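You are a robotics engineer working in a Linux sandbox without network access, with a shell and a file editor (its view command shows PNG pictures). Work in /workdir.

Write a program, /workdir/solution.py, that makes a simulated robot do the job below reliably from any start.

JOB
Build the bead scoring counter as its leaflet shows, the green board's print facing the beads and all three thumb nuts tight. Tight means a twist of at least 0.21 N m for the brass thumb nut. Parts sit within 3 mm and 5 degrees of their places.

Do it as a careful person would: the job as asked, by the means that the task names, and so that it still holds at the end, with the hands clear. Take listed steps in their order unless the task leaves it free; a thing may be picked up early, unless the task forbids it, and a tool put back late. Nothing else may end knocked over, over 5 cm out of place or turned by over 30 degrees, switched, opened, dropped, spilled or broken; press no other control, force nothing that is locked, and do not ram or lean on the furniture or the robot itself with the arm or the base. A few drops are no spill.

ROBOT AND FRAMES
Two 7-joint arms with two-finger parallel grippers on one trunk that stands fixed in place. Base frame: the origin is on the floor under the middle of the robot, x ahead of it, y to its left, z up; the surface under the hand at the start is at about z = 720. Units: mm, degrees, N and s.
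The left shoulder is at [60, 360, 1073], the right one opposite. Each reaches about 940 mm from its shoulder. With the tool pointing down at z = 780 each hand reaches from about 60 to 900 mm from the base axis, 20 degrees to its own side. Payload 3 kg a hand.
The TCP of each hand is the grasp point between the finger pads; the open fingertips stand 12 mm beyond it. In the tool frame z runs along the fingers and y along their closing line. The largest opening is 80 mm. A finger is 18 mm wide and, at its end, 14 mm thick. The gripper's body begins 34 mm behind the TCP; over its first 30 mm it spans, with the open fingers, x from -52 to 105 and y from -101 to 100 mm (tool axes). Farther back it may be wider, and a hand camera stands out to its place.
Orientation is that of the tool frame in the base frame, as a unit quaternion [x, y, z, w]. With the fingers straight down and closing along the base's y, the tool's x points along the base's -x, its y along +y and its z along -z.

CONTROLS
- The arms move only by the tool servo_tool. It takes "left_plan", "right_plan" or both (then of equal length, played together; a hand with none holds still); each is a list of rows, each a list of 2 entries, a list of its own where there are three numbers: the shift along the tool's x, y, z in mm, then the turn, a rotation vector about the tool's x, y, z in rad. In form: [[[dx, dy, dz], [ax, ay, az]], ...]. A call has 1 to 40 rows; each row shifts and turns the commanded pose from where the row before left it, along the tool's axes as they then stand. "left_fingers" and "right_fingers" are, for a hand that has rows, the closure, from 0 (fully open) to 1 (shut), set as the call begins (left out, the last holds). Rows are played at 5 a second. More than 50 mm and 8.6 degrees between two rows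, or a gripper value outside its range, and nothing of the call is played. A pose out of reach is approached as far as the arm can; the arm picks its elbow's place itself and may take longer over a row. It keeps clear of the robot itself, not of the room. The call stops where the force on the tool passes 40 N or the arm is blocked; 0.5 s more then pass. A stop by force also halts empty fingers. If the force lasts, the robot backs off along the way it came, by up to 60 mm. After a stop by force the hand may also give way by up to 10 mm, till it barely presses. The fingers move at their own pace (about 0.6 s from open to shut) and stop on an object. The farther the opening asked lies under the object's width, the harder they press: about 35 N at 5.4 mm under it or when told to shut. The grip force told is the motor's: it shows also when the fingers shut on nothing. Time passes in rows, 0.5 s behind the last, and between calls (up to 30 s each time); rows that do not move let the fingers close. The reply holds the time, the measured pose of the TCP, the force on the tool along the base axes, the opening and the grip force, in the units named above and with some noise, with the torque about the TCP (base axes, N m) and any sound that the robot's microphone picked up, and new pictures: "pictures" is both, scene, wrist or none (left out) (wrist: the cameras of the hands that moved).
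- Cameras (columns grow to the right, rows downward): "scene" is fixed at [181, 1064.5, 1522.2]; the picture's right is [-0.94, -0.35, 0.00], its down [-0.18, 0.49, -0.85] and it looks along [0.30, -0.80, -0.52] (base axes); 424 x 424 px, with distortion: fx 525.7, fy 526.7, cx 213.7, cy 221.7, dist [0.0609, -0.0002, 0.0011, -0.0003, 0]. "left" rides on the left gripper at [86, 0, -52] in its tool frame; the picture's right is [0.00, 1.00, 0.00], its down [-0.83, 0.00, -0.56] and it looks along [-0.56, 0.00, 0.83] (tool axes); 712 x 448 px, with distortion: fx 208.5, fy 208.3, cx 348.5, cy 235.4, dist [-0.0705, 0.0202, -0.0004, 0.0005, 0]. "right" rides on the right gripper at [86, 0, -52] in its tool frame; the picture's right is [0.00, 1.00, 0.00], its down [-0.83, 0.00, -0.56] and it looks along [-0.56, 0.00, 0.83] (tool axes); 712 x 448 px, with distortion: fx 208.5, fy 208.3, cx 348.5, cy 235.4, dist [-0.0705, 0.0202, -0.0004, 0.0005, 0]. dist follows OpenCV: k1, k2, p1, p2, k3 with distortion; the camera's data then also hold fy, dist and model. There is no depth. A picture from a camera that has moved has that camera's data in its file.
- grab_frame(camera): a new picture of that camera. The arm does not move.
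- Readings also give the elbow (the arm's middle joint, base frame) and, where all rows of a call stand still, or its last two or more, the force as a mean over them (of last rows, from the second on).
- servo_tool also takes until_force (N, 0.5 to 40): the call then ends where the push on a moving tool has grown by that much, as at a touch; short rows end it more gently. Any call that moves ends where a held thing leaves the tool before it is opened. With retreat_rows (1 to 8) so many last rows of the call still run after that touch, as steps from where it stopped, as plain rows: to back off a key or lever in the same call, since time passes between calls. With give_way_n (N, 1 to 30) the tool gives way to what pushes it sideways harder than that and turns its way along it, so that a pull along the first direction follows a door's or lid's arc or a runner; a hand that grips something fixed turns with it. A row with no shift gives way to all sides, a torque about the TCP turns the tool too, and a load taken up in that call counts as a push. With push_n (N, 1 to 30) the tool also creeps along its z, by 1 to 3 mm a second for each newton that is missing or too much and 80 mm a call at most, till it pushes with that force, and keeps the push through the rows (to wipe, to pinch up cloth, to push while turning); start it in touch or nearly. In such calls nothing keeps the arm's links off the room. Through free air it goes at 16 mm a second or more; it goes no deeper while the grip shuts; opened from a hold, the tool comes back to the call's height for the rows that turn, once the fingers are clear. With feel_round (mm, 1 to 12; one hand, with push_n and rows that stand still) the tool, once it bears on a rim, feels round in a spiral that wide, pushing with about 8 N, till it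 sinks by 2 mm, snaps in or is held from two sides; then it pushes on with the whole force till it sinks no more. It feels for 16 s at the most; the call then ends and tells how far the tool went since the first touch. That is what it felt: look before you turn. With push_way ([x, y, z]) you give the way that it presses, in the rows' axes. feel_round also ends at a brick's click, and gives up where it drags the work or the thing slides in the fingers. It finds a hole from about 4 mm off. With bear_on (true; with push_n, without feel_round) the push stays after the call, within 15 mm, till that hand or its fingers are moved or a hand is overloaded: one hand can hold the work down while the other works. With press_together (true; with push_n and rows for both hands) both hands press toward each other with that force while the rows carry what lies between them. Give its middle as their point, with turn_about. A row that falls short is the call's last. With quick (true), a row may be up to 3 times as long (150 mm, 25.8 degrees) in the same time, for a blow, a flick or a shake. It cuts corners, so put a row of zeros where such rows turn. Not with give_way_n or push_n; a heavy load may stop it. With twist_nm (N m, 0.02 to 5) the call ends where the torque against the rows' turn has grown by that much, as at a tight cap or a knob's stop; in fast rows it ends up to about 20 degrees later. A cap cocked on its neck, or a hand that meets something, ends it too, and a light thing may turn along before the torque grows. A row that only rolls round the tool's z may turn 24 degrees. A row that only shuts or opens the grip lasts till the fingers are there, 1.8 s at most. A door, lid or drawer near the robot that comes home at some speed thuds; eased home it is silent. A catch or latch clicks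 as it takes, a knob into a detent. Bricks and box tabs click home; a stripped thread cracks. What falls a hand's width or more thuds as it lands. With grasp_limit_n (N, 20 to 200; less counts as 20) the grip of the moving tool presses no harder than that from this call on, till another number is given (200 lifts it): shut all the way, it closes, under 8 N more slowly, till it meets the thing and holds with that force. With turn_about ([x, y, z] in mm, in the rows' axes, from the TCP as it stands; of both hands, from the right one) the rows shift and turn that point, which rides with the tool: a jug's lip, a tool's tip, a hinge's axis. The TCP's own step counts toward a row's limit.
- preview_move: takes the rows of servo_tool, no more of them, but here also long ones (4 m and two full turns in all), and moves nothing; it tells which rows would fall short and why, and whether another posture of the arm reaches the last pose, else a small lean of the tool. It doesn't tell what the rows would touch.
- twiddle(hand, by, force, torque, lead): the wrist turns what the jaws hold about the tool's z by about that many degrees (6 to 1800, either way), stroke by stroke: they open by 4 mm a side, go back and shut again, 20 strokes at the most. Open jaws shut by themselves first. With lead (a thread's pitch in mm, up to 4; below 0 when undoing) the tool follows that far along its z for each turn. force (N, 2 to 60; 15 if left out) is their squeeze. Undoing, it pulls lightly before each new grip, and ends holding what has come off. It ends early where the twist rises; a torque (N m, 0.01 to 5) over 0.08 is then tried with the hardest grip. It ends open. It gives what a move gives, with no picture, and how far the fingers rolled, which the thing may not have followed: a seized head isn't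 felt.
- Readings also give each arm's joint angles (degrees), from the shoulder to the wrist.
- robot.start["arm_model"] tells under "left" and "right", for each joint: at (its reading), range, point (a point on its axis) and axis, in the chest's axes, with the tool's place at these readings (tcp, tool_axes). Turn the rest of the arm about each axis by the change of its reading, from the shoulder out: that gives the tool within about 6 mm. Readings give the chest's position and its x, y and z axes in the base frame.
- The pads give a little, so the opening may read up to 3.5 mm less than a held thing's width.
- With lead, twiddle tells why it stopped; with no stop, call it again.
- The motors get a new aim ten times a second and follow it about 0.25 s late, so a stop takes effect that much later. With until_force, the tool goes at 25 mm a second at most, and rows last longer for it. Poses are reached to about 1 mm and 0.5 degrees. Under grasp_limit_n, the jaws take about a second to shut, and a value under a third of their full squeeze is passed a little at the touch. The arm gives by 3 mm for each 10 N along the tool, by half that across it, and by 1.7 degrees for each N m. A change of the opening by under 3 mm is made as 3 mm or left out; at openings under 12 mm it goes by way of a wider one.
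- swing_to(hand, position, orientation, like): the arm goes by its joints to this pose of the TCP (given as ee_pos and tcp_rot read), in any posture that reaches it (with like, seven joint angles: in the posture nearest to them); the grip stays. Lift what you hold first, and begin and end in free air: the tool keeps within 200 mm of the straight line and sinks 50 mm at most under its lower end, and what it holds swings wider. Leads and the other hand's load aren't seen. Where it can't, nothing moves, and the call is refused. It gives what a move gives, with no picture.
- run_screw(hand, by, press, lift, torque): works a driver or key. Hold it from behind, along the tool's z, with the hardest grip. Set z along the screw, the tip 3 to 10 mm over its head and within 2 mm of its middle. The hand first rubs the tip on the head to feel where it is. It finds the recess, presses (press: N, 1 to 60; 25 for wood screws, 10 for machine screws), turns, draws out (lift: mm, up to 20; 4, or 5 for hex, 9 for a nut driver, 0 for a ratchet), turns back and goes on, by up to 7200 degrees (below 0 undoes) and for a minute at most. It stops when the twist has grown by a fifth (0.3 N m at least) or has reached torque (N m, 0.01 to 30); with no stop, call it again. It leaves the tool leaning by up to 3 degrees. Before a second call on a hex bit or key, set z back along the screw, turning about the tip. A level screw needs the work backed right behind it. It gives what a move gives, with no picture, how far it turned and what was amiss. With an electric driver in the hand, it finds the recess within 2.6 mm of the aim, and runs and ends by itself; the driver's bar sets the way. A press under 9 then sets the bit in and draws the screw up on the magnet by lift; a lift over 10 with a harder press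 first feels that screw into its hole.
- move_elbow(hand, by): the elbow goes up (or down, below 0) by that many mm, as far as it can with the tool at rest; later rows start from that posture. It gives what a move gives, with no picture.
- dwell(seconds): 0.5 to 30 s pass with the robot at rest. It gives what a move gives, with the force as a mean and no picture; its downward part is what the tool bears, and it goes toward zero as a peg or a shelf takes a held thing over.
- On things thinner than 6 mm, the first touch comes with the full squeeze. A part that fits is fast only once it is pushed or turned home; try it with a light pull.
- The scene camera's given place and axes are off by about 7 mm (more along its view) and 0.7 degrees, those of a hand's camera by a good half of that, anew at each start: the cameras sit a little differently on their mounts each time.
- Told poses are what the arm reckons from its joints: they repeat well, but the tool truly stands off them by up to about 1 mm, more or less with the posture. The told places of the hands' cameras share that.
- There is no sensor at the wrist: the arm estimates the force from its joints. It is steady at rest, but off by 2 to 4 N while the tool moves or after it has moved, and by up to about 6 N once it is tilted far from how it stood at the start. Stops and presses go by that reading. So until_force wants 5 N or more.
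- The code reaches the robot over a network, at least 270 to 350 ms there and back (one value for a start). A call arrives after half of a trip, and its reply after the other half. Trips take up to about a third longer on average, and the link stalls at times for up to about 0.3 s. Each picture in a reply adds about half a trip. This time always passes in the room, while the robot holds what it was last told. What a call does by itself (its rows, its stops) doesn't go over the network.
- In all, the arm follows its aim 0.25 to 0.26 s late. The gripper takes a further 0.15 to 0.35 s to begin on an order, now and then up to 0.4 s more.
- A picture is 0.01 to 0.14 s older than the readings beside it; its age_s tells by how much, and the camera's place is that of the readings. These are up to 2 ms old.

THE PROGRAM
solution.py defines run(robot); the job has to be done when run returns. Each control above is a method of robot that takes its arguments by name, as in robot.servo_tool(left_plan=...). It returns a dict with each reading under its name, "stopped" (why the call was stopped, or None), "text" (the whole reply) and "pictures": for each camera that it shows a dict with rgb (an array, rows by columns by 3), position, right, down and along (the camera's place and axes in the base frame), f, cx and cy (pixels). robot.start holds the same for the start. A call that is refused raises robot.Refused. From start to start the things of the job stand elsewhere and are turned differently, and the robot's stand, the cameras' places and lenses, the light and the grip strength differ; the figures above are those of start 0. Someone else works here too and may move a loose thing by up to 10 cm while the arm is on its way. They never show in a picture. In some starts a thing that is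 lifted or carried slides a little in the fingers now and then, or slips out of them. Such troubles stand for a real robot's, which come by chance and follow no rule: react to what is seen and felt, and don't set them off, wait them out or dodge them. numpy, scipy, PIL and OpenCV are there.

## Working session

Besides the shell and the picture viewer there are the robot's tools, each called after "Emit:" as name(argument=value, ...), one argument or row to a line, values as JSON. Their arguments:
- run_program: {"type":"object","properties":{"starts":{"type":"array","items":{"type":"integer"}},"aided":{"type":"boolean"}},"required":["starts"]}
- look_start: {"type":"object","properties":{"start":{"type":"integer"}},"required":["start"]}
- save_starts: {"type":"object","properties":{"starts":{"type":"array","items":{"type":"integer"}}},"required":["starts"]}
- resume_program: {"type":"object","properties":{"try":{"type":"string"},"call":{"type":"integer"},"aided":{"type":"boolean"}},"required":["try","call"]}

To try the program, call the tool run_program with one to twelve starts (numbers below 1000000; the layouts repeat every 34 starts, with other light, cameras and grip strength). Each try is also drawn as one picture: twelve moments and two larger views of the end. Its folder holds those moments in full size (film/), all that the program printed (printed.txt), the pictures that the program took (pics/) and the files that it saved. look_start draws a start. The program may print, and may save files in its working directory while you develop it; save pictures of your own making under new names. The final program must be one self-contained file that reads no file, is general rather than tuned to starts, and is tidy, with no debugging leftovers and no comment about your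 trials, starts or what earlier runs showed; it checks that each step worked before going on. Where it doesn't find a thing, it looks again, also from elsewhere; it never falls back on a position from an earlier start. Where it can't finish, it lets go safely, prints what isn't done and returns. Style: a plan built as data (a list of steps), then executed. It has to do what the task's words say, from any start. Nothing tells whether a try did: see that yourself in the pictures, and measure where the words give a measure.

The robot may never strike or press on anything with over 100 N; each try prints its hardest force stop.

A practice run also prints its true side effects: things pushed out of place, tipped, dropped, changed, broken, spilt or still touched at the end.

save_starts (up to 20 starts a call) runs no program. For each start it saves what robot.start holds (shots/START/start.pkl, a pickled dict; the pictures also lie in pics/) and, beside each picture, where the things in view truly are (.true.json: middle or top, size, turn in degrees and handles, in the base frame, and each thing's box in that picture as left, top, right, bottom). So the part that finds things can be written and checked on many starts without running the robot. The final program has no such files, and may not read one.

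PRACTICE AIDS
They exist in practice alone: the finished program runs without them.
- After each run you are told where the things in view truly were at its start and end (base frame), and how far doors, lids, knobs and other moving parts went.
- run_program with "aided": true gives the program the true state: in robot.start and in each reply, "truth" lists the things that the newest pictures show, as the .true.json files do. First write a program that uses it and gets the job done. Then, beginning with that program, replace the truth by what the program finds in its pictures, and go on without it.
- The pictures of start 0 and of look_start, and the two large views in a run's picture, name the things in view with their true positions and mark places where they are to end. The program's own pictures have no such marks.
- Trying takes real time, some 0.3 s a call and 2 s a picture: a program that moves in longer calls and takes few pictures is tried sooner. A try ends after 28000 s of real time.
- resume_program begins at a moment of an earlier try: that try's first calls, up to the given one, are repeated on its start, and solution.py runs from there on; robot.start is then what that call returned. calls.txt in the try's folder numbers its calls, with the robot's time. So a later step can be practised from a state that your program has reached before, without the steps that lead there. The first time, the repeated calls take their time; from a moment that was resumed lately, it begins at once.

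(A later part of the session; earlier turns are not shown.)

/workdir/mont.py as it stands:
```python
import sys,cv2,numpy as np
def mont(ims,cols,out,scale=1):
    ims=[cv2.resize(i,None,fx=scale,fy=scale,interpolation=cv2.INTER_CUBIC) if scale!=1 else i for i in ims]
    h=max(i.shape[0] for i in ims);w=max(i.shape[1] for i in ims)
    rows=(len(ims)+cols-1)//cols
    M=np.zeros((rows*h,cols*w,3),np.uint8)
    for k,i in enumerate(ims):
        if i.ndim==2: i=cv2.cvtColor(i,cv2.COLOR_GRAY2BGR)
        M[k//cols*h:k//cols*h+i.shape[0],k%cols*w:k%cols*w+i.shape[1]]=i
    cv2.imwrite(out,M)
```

View /workdir/v/a.png

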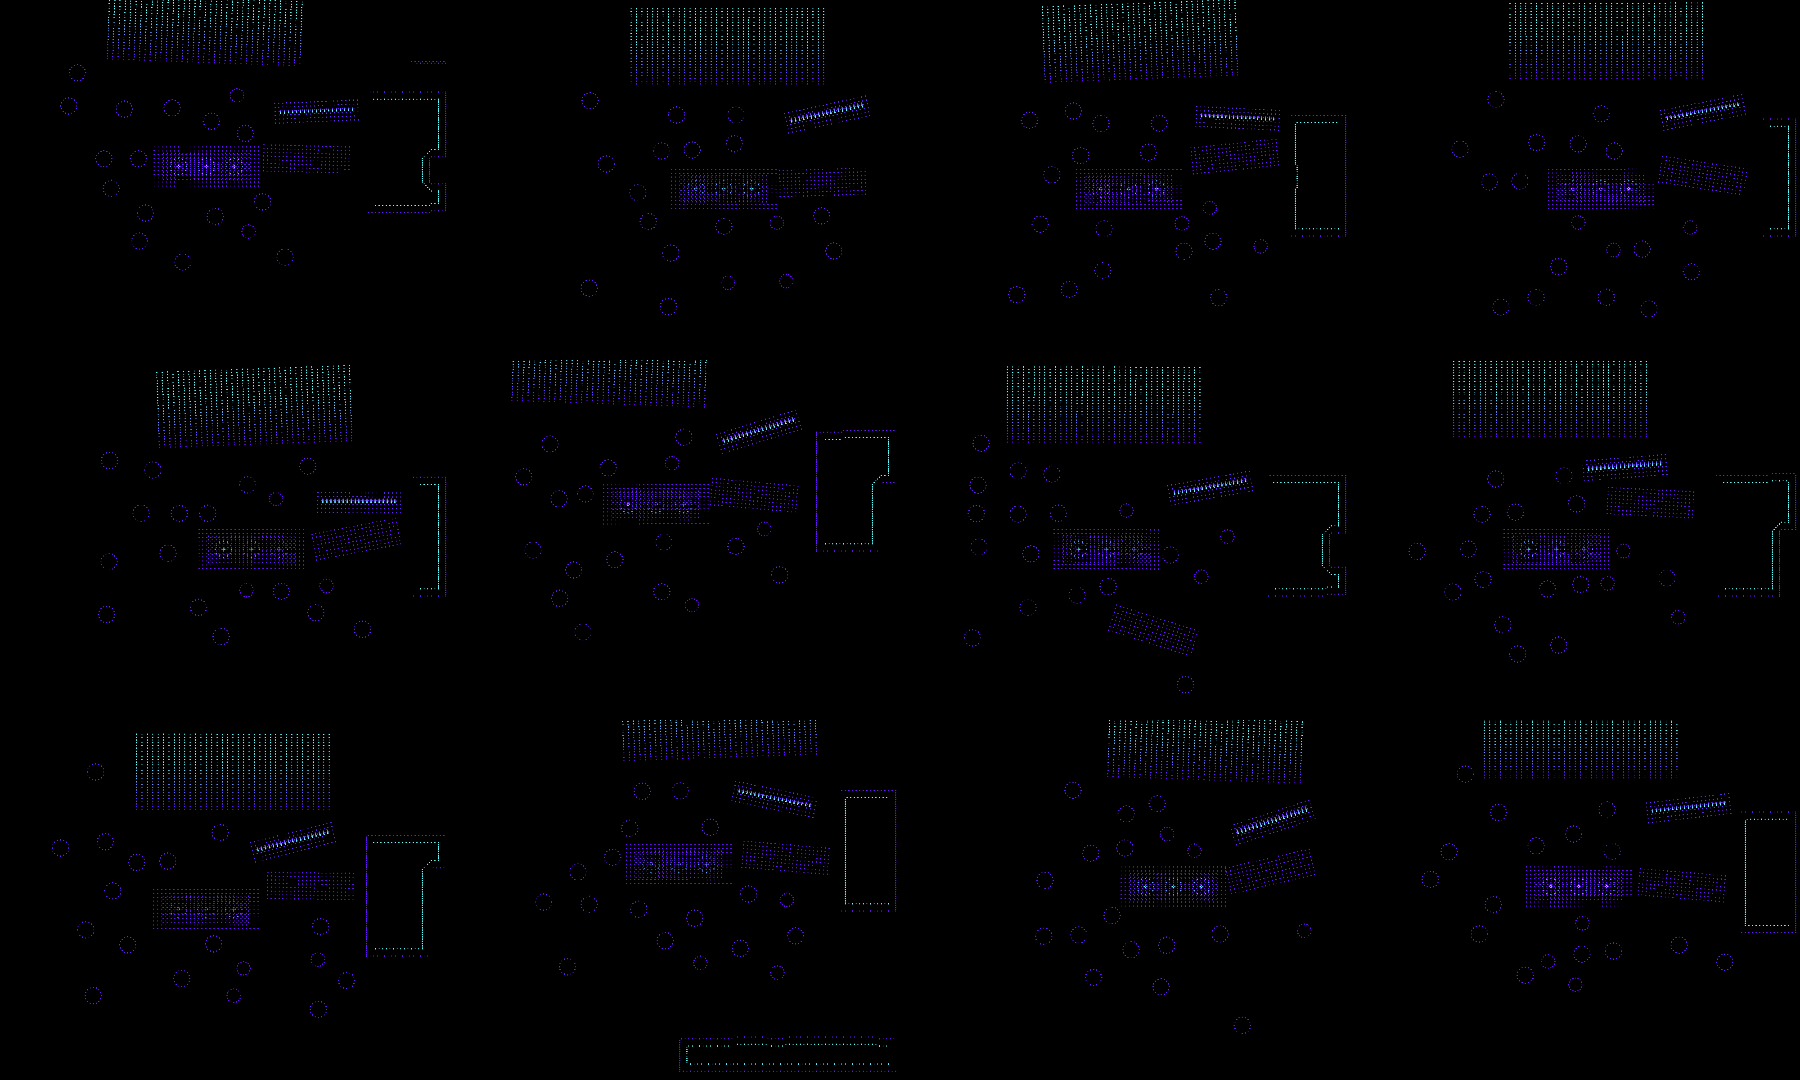

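```bash
cd /workdir && ls && wc -l src/*.py && cat src/a_camera.py
```

```text
ba0.py
cal.pkl
data.py
dev.py
e1.py
e10.py
e11.py
e2.py
e3.py
e4.py
e5.py
e6.py
e7.py
e8.py
e9.py
fk.py
found.pkl
geo.py
m0r.npy
mk.sh
mont.py
mounts.pkl
pics
pr.sh
runs
sh.py
shots
solution.py
src
start0
t1.py
t10.py
t11.py
t12.py
t13.py
t2.py
t3.py
t4.py
t5.py
t6.py
t7.py
t8.py
t9.py
v
xlib.py
  220 src/a_camera.py
   92 src/b_shapes.py
  182 src/c_find.py
   92 src/d_arm.py
   80 src/e_world.py
  666 total
import itertools
from dataclasses import dataclass

import cv2
import numpy as np
from scipy import ndimage
from scipy.optimize import least_squares
from scipy.spatial.distance import cdist
from scipy.spatial.transform import Rotation

TABLE = 720.0
AREA = (240, 1010, -520, 460)         # the part of the table that is searched: x0, x1, y0, y1


def turn(axis, degrees):
    return Rotation.from_rotvec(np.radians(degrees) * np.asarray(axis, float)).as_matrix()


def unit(v):
    return v / np.linalg.norm(v, axis=-1, keepdims=True)


def tool_pose(reply, hand):
    return (np.array(reply[hand + "_ee_pos"], float),
            Rotation.from_quat(reply[hand + "_tcp_rot"]).as_matrix())


def table_tone(rgb):
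    """Lightness, redness and yellowness of each pixel, relative to the bare wooden table near it."""
    r, g, b = np.log(rgb + 8).transpose(2, 0, 1)
    tone = np.dstack([(r + g) / 2, r - g, g - b])
    wood = (r > 4.2) & (r - g > 0.1) & (r - g < 0.5) & (g - b > 0.15) & (g - b < 0.8)
    usual = np.median(tone[120:][wood[120:]], 0) if wood[120:].any() else np.median(tone, (0, 1))
    near = usual
    for slack in ([0.7, 0.1, 0.2], [0.4, 0.06, 0.12]):
        bare = (np.abs(tone - near) < slack).all(2).astype(np.float32)
        small = cv2.resize(np.dstack([(tone - usual) * bare[..., None], bare]), None, fx=0.125, fy=0.125,
                           interpolation=cv2.INTER_AREA)
        small = cv2.resize(cv2.GaussianBlur(small, None, 3), tone.shape[1::-1])
        near = usual + small[..., :3] / (small[..., 3:] + 0.02)
    return (tone - near).astype(np.float32)


class View:
    """A picture of a hand camera, with the pose of the camera and of the tool."""

    def __init__(self, reply, hand, mount=np.zeros(6)):
        data = reply["pictures"][hand]
        self.hand = hand
        self.rgb = np.asarray(data["rgb"], np.float32)
        self.tone = table_tone(self.rgb)
        self.tcp, self.tool = tool_pose(reply, hand)
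        self.gap = reply[hand + "_finger_gap"]
        self.focal = np.array([data["f"], data.get("fy", data["f"])])
        self.centre = np.array([data["cx"], data["cy"]])
        self.dist = np.array(data.get("dist", np.zeros(5)), float)
        self.told = (np.array(data["position"], float),
                     np.array([data["right"], data["down"], data["along"]], float).T)
        self.remount(mount)

    def remount(self, mount):
        """Corrects the told camera pose by a shift (mm) and a turn (degrees) in its own axes."""
        place, axes = self.told
        self.place = place + axes @ mount[:3]
        self.axes = axes @ turn(mount[3:], 1)
        self.own = None

    def shows(self, pixels):
        """Which pixels lie in the picture and are not covered by the hand itself."""
        if self.own is None:
            self.own = np.zeros(self.rgb.shape[:2], np.uint8)
            self.own[2:-2, 2:-2] = 1
            half = self.gap / 2
            pad = corners([-9.5, half, -6.5], [9.5, half + 15, 9.5])
            link = np.r_[corners([-10, half + 7, -6], [10, half + 16, -6]),
                         corners([-14, half + 18, -34], [14, half + 48, -34])]
            palm = corners([-25, -160, -60], [25, 160, -26])
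            for part in (pad, link, pad * [1, -1, 1], link * [1, -1, 1], palm):
                outline = silhouette(self, self.tcp + part @ self.tool.T)[:, 0]
                cv2.fillPoly(self.own, [np.round(self.project(outline)).astype(np.int32)], 0)
        return self.sample(pixels, self.own, cv2.INTER_NEAREST) > 0

    def project(self, points):
        q = (np.asarray(points) - self.place) @ self.axes
        depth = np.maximum(q[..., 2], 1e-3)
        x, y = np.clip(q[..., 0] / depth, -4, 4), np.clip(q[..., 1] / depth, -4, 4)
        k1, k2, p1, p2, k3 = self.dist
        r = x * x + y * y
        g = 1 + r * (k1 + r * (k2 + r * k3))
        return self.centre + self.focal * np.stack([x * g + 2 * p1 * x * y + p2 * (r + 2 * x * x),
                                                    y * g + 2 * p2 * x * y + p1 * (r + 2 * y * y)], -1)

    def ray(self, pixels):
        pixels = np.asarray(pixels, float)
        matrix = np.eye(3)
        matrix[[0, 1], [0, 1]], matrix[:2, 2] = self.focal, self.centre
        flat = cv2.undistortPointsIter(pixels.reshape(-1, 1, 2), matrix, self.dist, None, None,
                                       (3, 50, 1e-9)).reshape(-1, 2)
        return unit(np.c_[flat, np.ones(len(flat))] @ self.axes.T).reshape(pixels.shape[:-1] + (3,))

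    def on_level(self, pixels, z):
        d = self.ray(pixels)
        return self.place + d * ((z - self.place[2]) / d[..., 2])[..., None]

    def sample(self, pixels, image=None, how=cv2.INTER_LINEAR):
        pixels = np.asarray(pixels, np.float32)
        grid = pixels if pixels.ndim == 3 else pixels.reshape(-1, 1, 2)
        image = self.rgb if image is None else image
        return cv2.remap(image, grid, None, how).reshape(pixels.shape[:-1] + image.shape[2:])


def corners(low, high):
    return np.array(list(itertools.product(*zip(low, high))), float)


def circle(radius, z=0.0, count=36):
    angle = np.linspace(0, 2 * np.pi, count + 1)
    return np.c_[radius * np.cos(angle), radius * np.sin(angle), np.full(count + 1, float(z))]


def chain(points):
    return np.stack([points[:-1], points[1:]], 1)


def silhouette(view, points, step=4.0):
    """The outline of the convex body that the points span, in pieces of about step pixels."""
    q = (points - view.place) @ view.axes
    flat = (q[:, :2] / np.maximum(q[:, 2:], 1)).astype(np.float32)
    order = cv2.convexHull(flat, returnPoints=False).ravel()
    order = np.r_[order, order[0]]
    run = np.r_[0, np.cumsum(np.linalg.norm(np.diff(flat[order], axis=0), axis=1))]
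    at = np.linspace(0, run[-1], int(np.clip(run[-1] * view.focal[0] / step, 16, 200)))
    return chain(np.stack([np.interp(at, run, column) for column in points[order].T], 1))


def level_grid(area, z, step):
    x, y = np.meshgrid(np.arange(area[0], area[1], step), np.arange(area[2], area[3], step), indexing="ij")
    return np.stack([x, y, np.full(x.shape, float(z))], -1)


def match_features(views):
    """Pairs of rays (in camera axes) that show the same spot of the table in two views."""
    sift, grid, found = cv2.SIFT_create(1500, contrastThreshold=0.012), level_grid(AREA, TABLE + 5, 1.25), []
    for view in views:
        grey = view.sample(view.project(grid), view.rgb.mean(2), cv2.INTER_CUBIC)
        keys, codes = sift.detectAndCompute(np.clip(grey, 0, 255).astype(np.uint8), None)
        spots = grid[0, 0] + 1.25 * np.array([(k.pt[1], k.pt[0], 0) for k in keys])
        found.append((spots, unit(spots - view.place) @ view.axes, codes))
    pairs = []
    for i, j in itertools.combinations(range(len(views)), 2):
        if np.linalg.norm(views[i].place - views[j].place) < 40:
            continue
        for best, second in cv2.BFMatcher().knnMatch(found[i][2], found[j][2], k=2):
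            a, b = best.queryIdx, best.trainIdx
            if best.distance < 0.75 * second.distance and np.linalg.norm(found[i][0][a] - found[j][0][b]) < 25:
                pairs.append((i, j, found[i][1][a], found[j][1][b]))
    return [np.array(column) for column in zip(*pairs)]


def strokes(start, end, count):
    """A straight edge cut into short pieces: an array of [piece, end, xyz]."""
    return chain(np.linspace(start, end, count + 1))


def find_edges(view, image, pieces, reach, signed=False):
    """The strongest step along each piece within reach (pixels) of it: pixels, normals and strengths.

    With signed, only a rise from the piece's left to its right counts."""
    ends, middle = view.project(pieces), view.project(pieces.mean(1))
    along = unit(ends[:, 1] - ends[:, 0] + 1e-9)
    normal = along[:, ::-1] * [-1, 1]
    offsets = np.arange(-reach - 1, reach + 1.01, 0.25)
    line = middle[:, None] + offsets[:, None] * normal[:, None]
    profiles = [np.atleast_3d(view.sample(line + k * along[:, None], image)) for k in (-1, 0, 1)]
    across = 4 * ndimage.gaussian_filter1d(sum(profiles) / 3, 2.5, axis=1, order=1, mode="nearest")
    aslant = ndimage.gaussian_filter1d((profiles[2] - profiles[0]) / 2, 2.5, axis=1, mode="nearest")
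    step = np.maximum(across.mean(2), 0) if signed else np.linalg.norm(across, axis=2)
    clean = np.maximum(step - 1.3 * np.linalg.norm(aslant, axis=2), 0)
    rows = np.arange(len(pieces))
    best = 4 + (clean * np.exp(-0.4 * (offsets / reach) ** 2))[:, 4:-4].argmax(1)
    for _ in range(3):
        best = best + np.argmax([step[rows, best + k] for k in (-1, 0, 1)], 0) - 1
    before, peak, after = (step[rows, best + k] for k in (-1, 0, 1))
    shift = offsets[best] + 0.125 * np.clip((after - before) / np.maximum(2 * peak - before - after, 1e-6), -2, 2)
    return middle + shift[:, None] * normal, normal, clean[rows, best]


def pad_edges(view):
    """The outer, lower and far edges of the fingers' dark pads."""
    half = view.gap / 2
    one = np.concatenate([strokes([9, half + 9.15, -4], [9, half + 9.15, 7], 4),
                          strokes([9, half + 7, 8.85], [9, half + 1, 8.85], 3),
                          strokes([-9, half + 1, -5.8], [-9, half + 6, -5.8], 2)])
    return view.tcp + np.concatenate([one, (one * [1, -1, 1])[:, ::-1]]) @ view.tool.T


def calibrate(views):
    """How the camera truly sits on the hand, from spots seen twice and from the finger pads."""
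    first, second, rays_a, rays_b = match_features(views)
    view, bright = views[0], np.max([v.rgb for v in views], 0)

    def misfit(mount, pads=None):
        for v in views:
            v.remount(mount)
        places, axes = np.array([v.place for v in views]), np.array([v.axes for v in views])
        a, b = np.einsum("nij,nj->ni", axes[first], rays_a), np.einsum("nij,nj->ni", axes[second], rays_b)
        base = unit(places[second] - places[first])
        skew = (np.cross(a, b) * base).sum(1) / np.sqrt((np.cross(a, base) ** 2 + np.cross(b, base) ** 2).sum(1))
        terms = [skew * view.focal[0], mount[:3] / 10]
        if pads is not None:
            terms += [((view.project(pad_edges(view).mean(1)) - pads[0]) * pads[1]).sum(1)] * 8
        return np.concatenate(terms)

    mount = least_squares(misfit, np.zeros(6), loss="cauchy", f_scale=0.3).x
    for reach in (5, 2):
        misfit(mount)
        pads = find_edges(view, bright, pad_edges(view), reach, True)
        mount = least_squares(misfit, mount, args=(pads,), loss="soft_l1" if reach > 2 else "cauchy", f_scale=0.3).x
    misfit(mount)
    return mount
```

```bash
cd /workdir && cat src/b_shapes.py src/c_find.py
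```

```text
class Shape:
    """A part as a camera sees it: convex bodies, further edges, and the image that shows them best."""

    def __init__(self, bodies, lines=(), image=lambda view: view.rgb):
        self.bodies, self.lines, self.image = bodies, list(lines), image

    def edges(self, view, place, axes):
        """The part's visible edges in its own frame."""
        outlines = [(silhouette(view, place + body @ axes.T) - place) @ axes for body in self.bodies]
        pieces = np.concatenate(self.lines + outlines)
        return pieces[view.shows(view.project(place + pieces.mean(1) @ axes.T))]


def fit(views, shape, place, axes, slack, reaches=(4, 2, 1.2)):
    """Moves a shape till its edges lie on those in the views.

    slack tells how far it may shift along and turn about its own axes (mm, degrees).
    Gives the pose and the share of the edges that the pictures bear out."""
    slack = np.maximum(np.asarray(slack, float), 1e-3)
    place, axes, move = np.asarray(place, float), np.asarray(axes, float), np.zeros(6)
    images = [shape.image(view) for view in views]

    def pose(move):
        return place + axes @ move[:3], axes @ turn(move[3:], 1)

    def misfit(move):
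        p, r = pose(move)
        return np.concatenate([((view.project(p + points @ r.T) - pixels) * normals).sum(1)
                               for view, points, pixels, normals, _ in seen])

    for reach in (*reaches, None):
        p, r = pose(move)
        seen = []
        for view, image in zip(views, images):
            pieces = shape.edges(view, p, r)
            if len(pieces) > 5:
                seen.append((view, pieces.mean(1), *find_edges(view, image, p + pieces @ r.T, reach or 3)))
        if not seen:
            return p, r, 0.0
        trust = np.clip(np.concatenate([entry[-1] for entry in seen]) / 4, 0, 1) ** 2
        start, error = move, misfit(move)
        if reach is None:
            return p, r, float(np.mean((np.abs(error) < 0.8) * trust))
        slope = np.stack([(misfit(move + 0.05 * d) - error) / 0.05 for d in np.eye(6)], 1)
        for width in np.geomspace(reach, max(reach / 4, 0.5), 8):
            weight = trust / (1 + ((error + slope @ (move - start)) / width) ** 2) ** 2 / (1.5 * width) ** 2
            normal = slope.T @ (weight[:, None] * slope) + np.diag(slack ** -2)
            move = start - np.linalg.solve(normal, slope.T @ (weight * error) + start / slack ** 2)


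def best_fit(views, shape, places, axes, slack, reaches=(4, 2, 1.2)):
    return max((fit(views, shape, place, axes, slack, reaches) for place in places), key=lambda result: result[2])


def frame(yaw):
    return turn([0, 0, 1], yaw)


def yaw_of(axes):
    return np.degrees(np.arctan2(axes[1, 0], axes[0, 0]))


def rectangle(half_x, half_y, z=0.0, x=0.0, step=8):
    ring = np.array([(1, 1), (-1, 1), (-1, -1), (1, -1), (1, 1)]) * [half_x, half_y] + [x, 0]
    return np.concatenate([strokes([*a, z], [*b, z], max(1, int(np.linalg.norm(b - a) / step)))
                           for a, b in zip(ring, ring[1:])])


def greenness(view):
    """0 to 100: how much each pixel looks like the dark green board."""
    light, red, yellow = cv2.GaussianBlur(view.tone, None, 0.7).transpose(2, 0, 1)
    return (100 * np.clip((-red - 0.05) / 0.2, 0, 1) * np.clip((-light - 0.45) / 0.9, 0, 1)
            * np.clip((yellow + 0.7) / 0.3, 0, 1))


# Sizes in mm. The base, the bar and the board have their x across and their y along their length;
# the origin of each is the middle of its top. A nut's origin is the middle of its top, a bead's its centre.
PITCH, BASE_TOP, SHOULDER, TIP, GROOVE = 62.0, TABLE + 20, TABLE + 165, TABLE + 195, 23.3
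BEAD_HEIGHT, NUT_HEIGHT, BAR_HEIGHT, BOARD_HEIGHT, BOARD_HALF = 20.0, 14.0, 14.0, 159.0, 80.0
HOLES = np.array([[0, PITCH, 0], [0, 0, 0], [0, -PITCH, 0]])
BEAD = Shape([np.concatenate([circle(11.2 + 6.9 * np.cos(a), side * (1 + 9 * np.sin(a)))
                              for a in np.linspace(0, np.pi / 2, 6) for side in (1, -1)])],
             [chain(circle(5.0, 8.8, 8))])
NUT = Shape([np.r_[circle(14.8), circle(14.8, -8.8)]], [chain(circle(3.1, 0, 8))])
BAR = Shape([corners([-29, -95, -BAR_HEIGHT], [29, 95, 0])], [chain(circle(3.3, 0, 10)) + hole for hole in HOLES])
BASE = Shape([], [rectangle(43.5, 116, -8), rectangle(29, 95), rectangle(2.2, 80.2, 0, GROOVE)]
             + [chain(circle(4.5, 0, 10)) + hole - [23.3, 0, 0] for hole in HOLES])
BOARD = Shape([corners([-2, -BOARD_HALF, -BOARD_HEIGHT + 12], [2, BOARD_HALF, 0])], image=greenness)
SLIDE = np.array([8, 8, 0, 0, 0, 0])
SLIDE_AND_TURN = np.array([8, 8, 0, 0, 0, 3])


UNSEEN = np.array([0.6, 0.0, 0.0])     # the tone given to what no view shows: like neither the table nor a part


def mosaic(views, area, z, step=1.0, screens=()):
    """The level z from above in table tones: the median of what the views show past the screens."""
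    grid, layers = level_grid(area, z, step), []
    for view in views:
        pixels = view.project(grid)
        hidden = np.zeros(view.rgb.shape[:2], np.uint8)
        for body in screens:
            cv2.fillPoly(hidden, [np.round(view.project(silhouette(view, body)[:, 0])).astype(np.int32)], 1)
        layer = view.sample(pixels, view.tone)
        layer[~view.shows(pixels) | (view.sample(pixels, hidden) > 0) | (unit(grid - view.place)[..., 2] > -0.5)] = np.inf
        layers.append(layer)
    layers = np.sort(layers, 0)
    count = np.isfinite(layers).sum(0, keepdims=True)
    middle = sum(np.take_along_axis(layers, np.maximum(k, 0), 0)[0] for k in ((count - 1) // 2, count // 2)) / 2
    return np.where(count[0] > 0, middle, UNSEEN).astype(np.float32), grid


def box(u, v, half_x, half_y):
    return (np.abs(u) <= half_x) & (np.abs(v) <= half_y)


def best_match(grid, size, yaws, *terms):
    """Where a pattern fits best. Each term is a weight, an image and the zone (of u, v) to average it over."""
    step = grid[1, 0, 0] - grid[0, 0, 0]
    x, y = np.mgrid[-int(size / step):int(size / step) + 1, -int(size / step):int(size / step) + 1] * step
    best = (-np.inf, None, None)
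    for yaw in yaws:
        u, v = np.einsum("ij,ikl->jkl", frame(yaw)[:2, :2], [x, y])
        score = 0
        for weight, image, zone in terms:
            kernel = zone(u, v).astype(np.float32)
            score = score + weight * cv2.filter2D(image.astype(np.float32), -1, kernel / kernel.sum(),
                                                  borderType=cv2.BORDER_CONSTANT)
        if score.max() > best[0]:
            best = (score.max(), grid[np.unravel_index(score.argmax(), score.shape)], frame(yaw))
    return best


def brown_in(tones):
    return (tones[..., 1] > 0.1) & (tones[..., 0] < -0.2)


def grey_in(tones):
    return (tones[..., 1] < -0.08) & (tones[..., 2] < -0.12)


def strangeness(tones):
    """0 on bare table, lit or shaded, 1 on anything else."""
    shade = np.clip(-tones[..., :1], 0, 0.7)
    off = tones - np.clip(tones, shade * [-1, 0, 0], shade * [0, 0.15, 0.8])
    return np.clip(np.abs(off / [0.5, 0.12, 0.3]).max(-1) * 1.5 - 0.5, 0, 1)


def table_top(tones):
    """The part of a mosaic that the bare wood encloses."""
    wood = ndimage.binary_opening(strangeness(tones) < 0.3, iterations=3)
    top = np.zeros(wood.shape, np.uint8)
    if wood.any():
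        cv2.fillPoly(top, [cv2.convexHull(np.argwhere(wood)[:, ::-1].astype(np.int32))], 1)
    return top > 0


def steepest(views, place, count):
    """The views that look down on a place most nearly from above."""
    showing = [view for view in views if view.shows(view.project(place[None]))[0]]
    return sorted(showing, key=lambda view: unit(place - view.place)[2])[:count]


def find_base(views):
    tones, grid = mosaic(views, AREA, BASE_TOP - 5, 2.0)
    score, place, axes = best_match(grid, 125, range(-44, 45, 4),
                                    (0.5, brown_in(tones), lambda u, v: box(u, v, 27, 92)),
                                    (0.5, grey_in(tones), lambda u, v: box(u, v, 41, 110) & ~box(u, v, 30, 96)))
    if score < 0.7:
        return None
    return fit(views, BASE, np.r_[place[:2], BASE_TOP], axes, SLIDE_AND_TURN)[:2]


def find_bar(views, area=AREA, screens=()):
    tones, grid = mosaic(views, area, TABLE + BAR_HEIGHT, 2.0, screens)
    brown = brown_in(tones)
    score, place, axes = best_match(grid, 125, range(-90, 90, 4),
                                    (1, brown, lambda u, v: box(u, v, 28, 94)),
                                    (-1, brown | grey_in(tones), lambda u, v: box(u, v, 41, 107) & ~box(u, v, 31, 97)))
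    if score < 0.45:
        return None
    place, axes, share = best_fit(steepest(views, place, 5), BAR, [place + k * axes[:, 1] for k in range(-25, 26, 5)],
                                  axes, SLIDE_AND_TURN, (6, 4, 2, 1.2))
    return (place, axes) if share > 0.55 else None


def find_board(views, area=AREA):
    """The upright board: where all views see green over its height."""
    images, levels = [ndimage.grey_closing(greenness(view), 7) / 100 for view in views], []
    for z in (TABLE + 35, TABLE + 85, TABLE + 140):
        grid, green, count = level_grid(area, z, 3.0), 0, 0
        for view, image in zip(views, images):
            pixels = view.project(grid)
            green, count = green + view.sample(pixels, image) * view.shows(pixels), count + view.shows(pixels)
        levels.append(green / (count + 0.5))
    green = np.min(levels, 0) * table_top(mosaic(views, area, TABLE, 3.0)[0])
    score, place, axes = best_match(grid, 110, range(-90, 90, 3),
                                    (1, green, lambda u, v: box(u, v, 3, 78)),
                                    (-0.7, green, lambda u, v: box(u, v, 45, 100) & ~box(u, v, 6, 83)))
    if score < 0.25:
        return None
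    place, axes, share = fit(views, BOARD, np.r_[place[:2], TABLE + BOARD_HEIGHT + 4], axes,
                             [8, 8, 2, 0, 2, 5], (10, 6, 3, 1.5))
    return (place, axes) if share > 0.3 else None


def find_leaflet(views, base, screens):
    """The middle of the leaflet's lower edge, behind the base."""
    area = (base[0][0] + 80, base[0][0] + 340, base[0][1] - 330, base[0][1] + 330)
    tones, grid = mosaic(views, area, TABLE + 2, 2.0, screens)
    paper = grey_in(tones) & (tones[..., 0] > -0.8)
    score, place, axes = best_match(grid, 240, yaw_of(base[1]) + np.arange(-16, 17, 2),
                                    (1, paper, lambda u, v: box(u - 8, v, 8, 210)),
                                    (-1, paper, lambda u, v: box(u, v, 16, 230) & ~box(u - 8, v, 8, 212)))
    return (place, axes) if score > 0.4 else None


def ring_mean(image, inner, outer):
    r = np.hypot(*np.mgrid[-outer:outer + 1, -outer:outer + 1])
    kernel = ((r >= inner) & (r <= outer)).astype(np.float32)
    return cv2.filter2D(image.astype(np.float32), -1, kernel / kernel.sum())


def peaks(score, least, apart):
    return list(zip(*np.nonzero((score > least) & (score == ndimage.maximum_filter(score, 2 * apart + 1)))))


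def colour_name(tone):
    light, red, yellow = tone
    if red > 0.45:
        return "red"
    if light < -0.7 and yellow < 0.15:
        return "black"
    return "white" if red < -0.07 and yellow < -0.05 else "yellow"


def tone_at(views, points):
    """The median tone that the views show at these points."""
    seen = [view.sample(pixels, view.tone)[view.shows(pixels)]
            for view in views for pixels in [view.project(points)]]
    return np.median(np.concatenate(seen), 0) if sum(map(len, seen)) else np.zeros(3)


def judge_round(views, spot):
    """The bead or nut that best explains the views at this spot, as (kind, place, share), or None."""
    best = None
    for shape, z in ((BEAD, BEAD_HEIGHT / 2), (NUT, NUT_HEIGHT)):
        place, _, share = fit(views, shape, np.r_[spot[:2], TABLE + z], np.eye(3), SLIDE, (7, 4, 2, 1.2))
        top = np.r_[place[:2], TABLE + (18 if shape is BEAD else NUT_HEIGHT)]
        face, hole = tone_at(views, top + circle(11)), tone_at(views, top + circle(1.5))
        kind = colour_name(face) if shape is BEAD else "nut"
        pierced = hole[0] < face[0] - 0.2 or kind in ("red", "black") or face[2] > 0.6
        brassy = face[1] < 0.3 and (face[0] > -0.3 or face[2] > 0.2)
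        if share > 0.45 and pierced and (shape is BEAD or brassy) and (best is None or share > best[2]):
            best = (kind, place, share)
    return best


def find_rounds(views, area=AREA, screens=()):
    """The beads and nuts that lie on the table."""
    tones, grid = mosaic(views, area, TABLE + 16, 1.0, screens)
    strange = strangeness(tones)
    around = ring_mean(strange, 24, 30)
    blobs = cv2.GaussianBlur(ring_mean(strange, 0, 16) - around, None, 4)
    holes = np.where(around < 0.75, ring_mean(tones[..., 0], 6, 10) - ring_mean(tones[..., 0], 0, 3), 0)
    found = []
    for spot in peaks(holes, 0.3, 10) + peaks(blobs, 0.25, 14):
        if not any(np.linalg.norm(place[:2] - grid[spot][:2]) < 22 and share > 0.7 for _, place, share in found):
            found += filter(None, [judge_round(steepest(views, grid[spot], 3), grid[spot])])
    found.sort(key=lambda entry: -entry[2])
    return [entry for k, entry in enumerate(found)
            if all(np.linalg.norm(entry[1][:2] - other[1][:2]) > 22 for other in found[:k])]
```

```bash
cd /workdir && cat src/d_arm.py src/e_world.py && cat t13.py dev.py data.py
```

```text
SIDE = {"left": 1, "right": -1}


def tool_axes(yaw=0.0, pitch=0.0):
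    """The tool pointing down. At yaw 0 its camera is toward the robot; a pitch above 0 lowers the camera."""
    return frame(yaw) @ turn([0, 1, 0], -pitch) @ np.diag([-1.0, 1.0, -1.0])


class Arm:
    """An arm's joints, for telling which poses it reaches and what room it needs there."""

    def __init__(self, start, hand):
        model = start["arm_model"][hand]
        chest, axes = np.array(start["chest position"]), np.array(start["chest axes"])
        self.at, self.range = np.array(model["at"]), np.array(model["range"])
        self.points, self.axes = chest + np.array(model["point"]) @ axes, unit(np.array(model["axis"]) @ axes)
        self.tcp, self.tool = tool_pose(start, hand)
        self.side = SIDE[hand]

    def forward(self, angles):
        """For many sets of joint angles: the joints' points and axes, the TCP and the tool's axes."""
        spin, shift = np.tile(np.eye(3), (len(angles), 1, 1)), np.zeros((len(angles), 3))
        points, axes = [], []
        for point, axis, angle in zip(self.points, self.axes, (angles - self.at).T):
            points.append(spin @ point + shift)
            axes.append(spin @ axis)
            spin = spin @ turn(np.outer(angle, axis), 1)
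            shift = points[-1] - spin @ point
        return np.stack(points, 1), np.stack(axes, 1), spin @ self.tcp + shift, spin @ self.tool

    def solve(self, places, tools):
        """Joint angles with the elbow up for many tool poses, and the degrees left to the nearest joint stop."""
        angles = np.tile(self.at, (len(places), 1))
        for step in range(24):
            points, axes, tcp, tool = self.forward(angles)
            if step == 0:
                angles[:, 6] += np.degrees(np.arctan2((np.cross(tool[..., 1], tools[..., 1]) * axes[:, 6]).sum(1),
                                                      (tool[..., 1] * tools[..., 1]).sum(1)))
                continue
            error = np.c_[(places - tcp) / 300, Rotation.from_matrix(tools @ tool.transpose(0, 2, 1)).as_rotvec(),
                          -np.radians(angles[:, 2]) * 0.1]
            rates = np.concatenate([np.cross(axes, tcp[:, None] - points) / 300, axes,
                                    np.broadcast_to(0.1 * np.eye(7)[:, 2:3], (len(places), 7, 1))], 2)
            change = np.linalg.solve(rates @ rates.transpose(0, 2, 1) + 0.002 * np.eye(7), rates @ error[..., None])
            angles += np.clip(np.degrees(change[..., 0]), -12, 12)
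            angles[:, :6] = np.clip(angles[:, :6], *self.range[:6].T)
        middle = self.range[6].mean()
        angles[:, 6] = (angles[:, 6] - middle + 180) % 360 - 180 + middle
        spare = np.minimum(angles - self.range[:, 0], self.range[:, 1] - angles)
        spare[:, 3] = np.minimum(spare[:, 3], angles[:, 3] - 27)       # at about 27 degrees the arm is stretched
        return angles, np.where(np.linalg.norm(error[:, :6], axis=1) < 0.01, spare.min(1), -1)

    def balls(self, angles):
        """Balls that hold the forearm and the wrist: centres for each posture, and radii."""
        points, axes, tcp, tool = self.forward(angles)
        wrist, side, back, up = points[:, 4], -self.side * axes[:, 5], unit(points[:, 3] - points[:, 4]), -tool[..., 2]
        centres = [wrist, wrist + 45 * side, wrist + 85 * side, wrist - 20 * side,
                   wrist + 70 * side + 70 * back, wrist + 70 * side + 140 * back, wrist + 210 * back,
                   tcp + 210 * up, tcp + 165 * up, tcp + 125 * up]
        return np.stack(centres, 1), np.array([56, 56, 52, 50, 45, 45, 70, 55, 52, 52])

    def room(self, places, tools, gap, obstacles):
        """For many tool poses: the room (mm) at the fingers, the room at the rest, the degrees to a joint stop."""
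        angles, spare = self.solve(places, tools)
        half = gap / 2
        fingers = [([-9, half, -6], [9, half + 14, 10]), ([-10, half + 8, -20], [10, half + 24, -6])]
        body = [([-12, half + 14, -34], [12, half + 36, -20]), ([-45, 0, -100], [35, 101, -34]),
                ([35, 0, -100], [105, 22, -34])]
        centres, radii = self.balls(angles)
        rooms = np.full((len(places), 2), -99.0)
        for k in np.flatnonzero(spare > 0):
            local = (obstacles - places[k]) @ tools[k]
            local = local[np.linalg.norm(local, axis=1) < 190]
            local[:, 1] = np.abs(local[:, 1])
            rooms[k] = [min(box_distance(local, *part) for part in parts) for parts in (fingers, body)]
            rooms[k, 1] = min(rooms[k, 1], (cdist(centres[k], obstacles).min(1) - radii).min() - 8)
        return rooms[:, 0], rooms[:, 1], spare


def box_distance(points, low, high):
    """How near the nearest point is to a box; below 0 inside."""
    beyond = np.maximum(np.asarray(low) - points, points - np.asarray(high))
    beyond[:, 1] = np.where(low[1] == 0, points[:, 1] - high[1], beyond[:, 1])
    return np.min(np.linalg.norm(np.maximum(beyond, 0), axis=1) + np.minimum(beyond.max(1), 0), initial=99.0)


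def block(pose, low, high, step=9):
    """Points that fill a box in the frame of a part."""
    spans = [np.linspace(a, b, int(np.ceil((b - a) / step)) + 1) for a, b in zip(low, high)]
    return pose[0] + np.stack(np.meshgrid(*spans), -1).reshape(-1, 3) @ pose[1].T


@dataclass(eq=False)
class Loose:
    """A bead or a nut on the table."""
    kind: str
    place: np.ndarray
    misses: int = 0


def inside(pose, points, half_x, half_y, x=0.0):
    local = (points - pose[0]) @ pose[1]
    return box(local[..., 0] - x, local[..., 1], half_x, half_y)


class World:
    """What is known of the table: poses are (place, axes)."""

    def __init__(self):
        self.base = self.bar = self.board = self.stand = self.leaflet = None
        self.loose, self.clutter = [], np.zeros((0, 3))
        self.stacks = [[], [], []]
        self.board_in = self.bar_on = False

    def rod(self, index, z):
        return np.r_[(self.base[0] + self.base[1] @ HOLES[index])[:2], z]

    def seated_board(self):
        return self.base[0] + self.base[1] @ [GROOVE, 0, SHOULDER + 1 - BASE_TOP], self.base[1]

    def screens(self):
        """Tall things that hide the table behind them."""
        board = self.seated_board() if self.board_in else self.board
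        bodies = [board[0] + corners([-3, -82, -160], [3, 82, 3]) @ board[1].T] if board else []
        bodies += [self.rod(k, BASE_TOP) + np.r_[circle(19), circle(19, 20 * len(stack))]
                   for k, stack in enumerate(self.stacks) if stack]
        if self.bar_on:
            bodies.append(self.rod(1, SHOULDER) + corners([-30, -96, 0], [30, 96, 28]) @ self.base[1].T)
        return bodies

    def taken(self, points, margin):
        """Which points lie on the base, the bar, the board's stand or the leaflet."""
        zones = [(self.base, 43.5, 116, 0), (None if self.bar_on else self.bar, 29, 95, 0), (self.stand, 22, 92, 0),
                 (self.leaflet, 150, 210, 150)]
        return np.any([inside(pose, points, x + margin, y + margin, middle)
                       for pose, x, y, middle in zones if pose], 0)

    def note_clutter(self, views):
        """Whatever else is large on the table is kept clear of, up to the height of the board."""
        tones, grid = mosaic(views, AREA, TABLE + 15, 4.0, self.screens())
        solid = ndimage.binary_closing(grey_in(tones) & ~self.taken(grid, 12), np.ones((9, 9)), border_value=1)
        solid = ndimage.binary_opening(solid, np.ones((15, 15))) & (grid[..., 1] < self.base[0][1])
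        if self.leaflet:
            solid &= grid[..., 0] < self.leaflet[0][0]
        core = ndimage.binary_erosion(solid, iterations=4)
        rim, wall = (grid[mask & ~ndimage.binary_erosion(mask)][::2] for mask in (solid, core))
        self.clutter = np.concatenate([rim] + [wall + [0, 0, z] for z in range(15, 160, 20)])

    def obstacles(self, but=None):
        """Points on everything that the arms must keep clear of."""
        parts = [self.clutter, block(self.base, [-43.5, -116, -8], [43.5, 116, -8]),
                 block(self.base, [-29, -95, 0], [29, 95, 0])]
        for k, stack in enumerate(self.stacks):
            parts += [self.rod(k, z) + circle(4 if z < SHOULDER else 2.5, 0, 4) for z in np.arange(TIP, BASE_TOP, -10)]
            parts += [self.rod(k, BASE_TOP + 10 * n) + circle(18, 0, 12) for n in range(1, 2 * len(stack) + 1)]
        parts += [item.place + circle(18 if item.kind != "nut" else 15, z, 16)
                  for item in self.loose if item is not but for z in (0, 8 if item.kind != "nut" else -8)]
        board = self.seated_board() if self.board_in else self.board
        if board and but != "board":
            parts.append(block(board, [0, -80, -150], [0, 80, 0]))
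        if self.stand:
            parts.append(block(self.stand, [-22, -92, 0], [22, 92, 0]))
        if self.bar_on:
            parts.append(block((self.rod(1, SHOULDER), self.base[1]), [-29, -95, 0], [29, 95, BAR_HEIGHT], 14))
        elif self.bar and but != "bar":
            parts.append(block(self.bar, [-29, -95, 0], [29, 95, 0]))
        if self.leaflet:
            leaning = self.leaflet[0], self.leaflet[1] @ turn([0, 1, 0], 32)
            parts.append(block(leaning, [-3, -214, 0], [-3, 214, 315], 12))
        return np.concatenate(parts)
from dev import *
R=pickle.load(open('found.pkl','rb'));ims=[]
def grasps(arm,W,item):
    opts=[(y,p) for y in range(0,360,15) for p in (0,-10,-20,-30,10)]
    tools=np.array([tool_axes(*o) for o in opts]);pit=np.radians([o[1] for o in opts])
    z=TABLE+2+12*np.cos(pit)+9*np.abs(np.sin(pit))
    c=np.r_[item.place[:2],730]
    places=c-tools[:,:,2]*((z-730)/np.cos(pit))[:,None]
    f,b,sp=arm.room(places,tools,50,W.obstacles(item))
    sc=2*np.minimum(f,8)+np.minimum(b,25)+np.minimum(sp,15)-.3*np.abs(np.degrees(pit))
    k=sc.argmax();return sc[k],opts[k],f[k],b[k],sp[k]
for s in STARTS:
    V=views(s);W=World();W.base,W.bar,W.board,W.leaflet,F=R[s]
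    W.stand=(np.r_[W.board[0][:2],745],W.board[1]);W.loose=[Loose(k,p) for k,p,_ in F];W.note_clutter(V)
    W.stacks=[[1]*4]*3
    st=pickle.load(open(f'shots/{s}/start.pkl','rb'));A={h:Arm(st,h) for h in SIDE};t=time.time();n=0
    im=np.zeros((800,1000,3),np.uint8)
    for p in W.obstacles(): cv2.circle(im,(int(470-p[1]),int(1020-p[0])),1,(255,int(min(255,(p[2]-720)*1.5)),100),-1)
    for it in W.loose:
        W.board_in=W.bar_on=it.kind=='nut'
        g,h=max((grasps(A[h],W,it),h) for h in SIDE)
        if g[0]<52: print(s,it.kind,it.place[:2].round(),h,g[1],np.array(g[2:]).round(),'rel',(it.place-W.base[0])[:2].round())
    ims.append(im)
print(time.time()-t)
mont(ims,4,'v/a.png',.45)
import glob
for f in sorted(glob.glob('src/*.py')): exec(compile(open(f).read(),f,'exec'))
from data import *
from mont import mont
import sys,time
np.set_printoptions(precision=2,suppress=True,linewidth=170)
M=pickle.load(open('mounts.pkl','rb'))
def views(s): return [View(r,h,M[s,h]) for h,r in survey(s)]
def tonepic(t): return np.clip(128+t[::-1,::-1]*[80,250,200],0,255).astype(np.uint8)[...,::-1].copy()
def draw(v,uvs,c,half=50,sc=6,txt=''):
    c=np.round(c).astype(int);im=cv2.getRectSubPix(v.rgb.astype(np.uint8),(2*half+1,2*half+1),(float(c[0]),float(c[1])))
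    im=cv2.resize((255*(im/255.)**.7).astype(np.uint8)[...,::-1],None,fx=sc,fy=sc,interpolation=cv2.INTER_CUBIC)
    for uv,col in zip(uvs,((0,255,0),(255,0,255),(255,255,0),(0,0,255))):
        for p in uv.reshape(-1,2): cv2.circle(im,tuple(np.round(((p-c+half+.5)*sc-.5)).astype(int).tolist()),1,col,-1)
    im=im[::-1,::-1].copy();cv2.putText(im,txt,(3,14),0,.45,(255,0,0),1);return im
import pickle,glob,cv2,numpy as np,json
from scipy.spatial.transform import Rotation as Rot
STARTS=(0,1,2,3,5,7,8,12,13,16,19,24)
def survey(s,run=13):
    d=f'runs/{run:03d}_start{s}'
    log=pickle.load(open(d+'/log.pkl','rb'))
    fs=[f for f in sorted(glob.glob(d+'/pics/*.png')) if not f.split('/')[-1].startswith('000')]
    out=[]
    for (h,r,c),f in zip(log,fs):
        assert h in f
        c=dict(c);c['rgb']=cv2.imread(f)[...,::-1].copy()
        r=dict(r);r['pictures']={h:c}
        out.append((h,r))
    return out
def truth(s):
    T={}
    for f in glob.glob(f'shots/{s%34}/pics/*.true.json'):
        for t in json.load(open(f))['things']:
            T[(t['name'],tuple(t.get('centre',t.get('top',[0]))))]=t
    return list(T.values())
```

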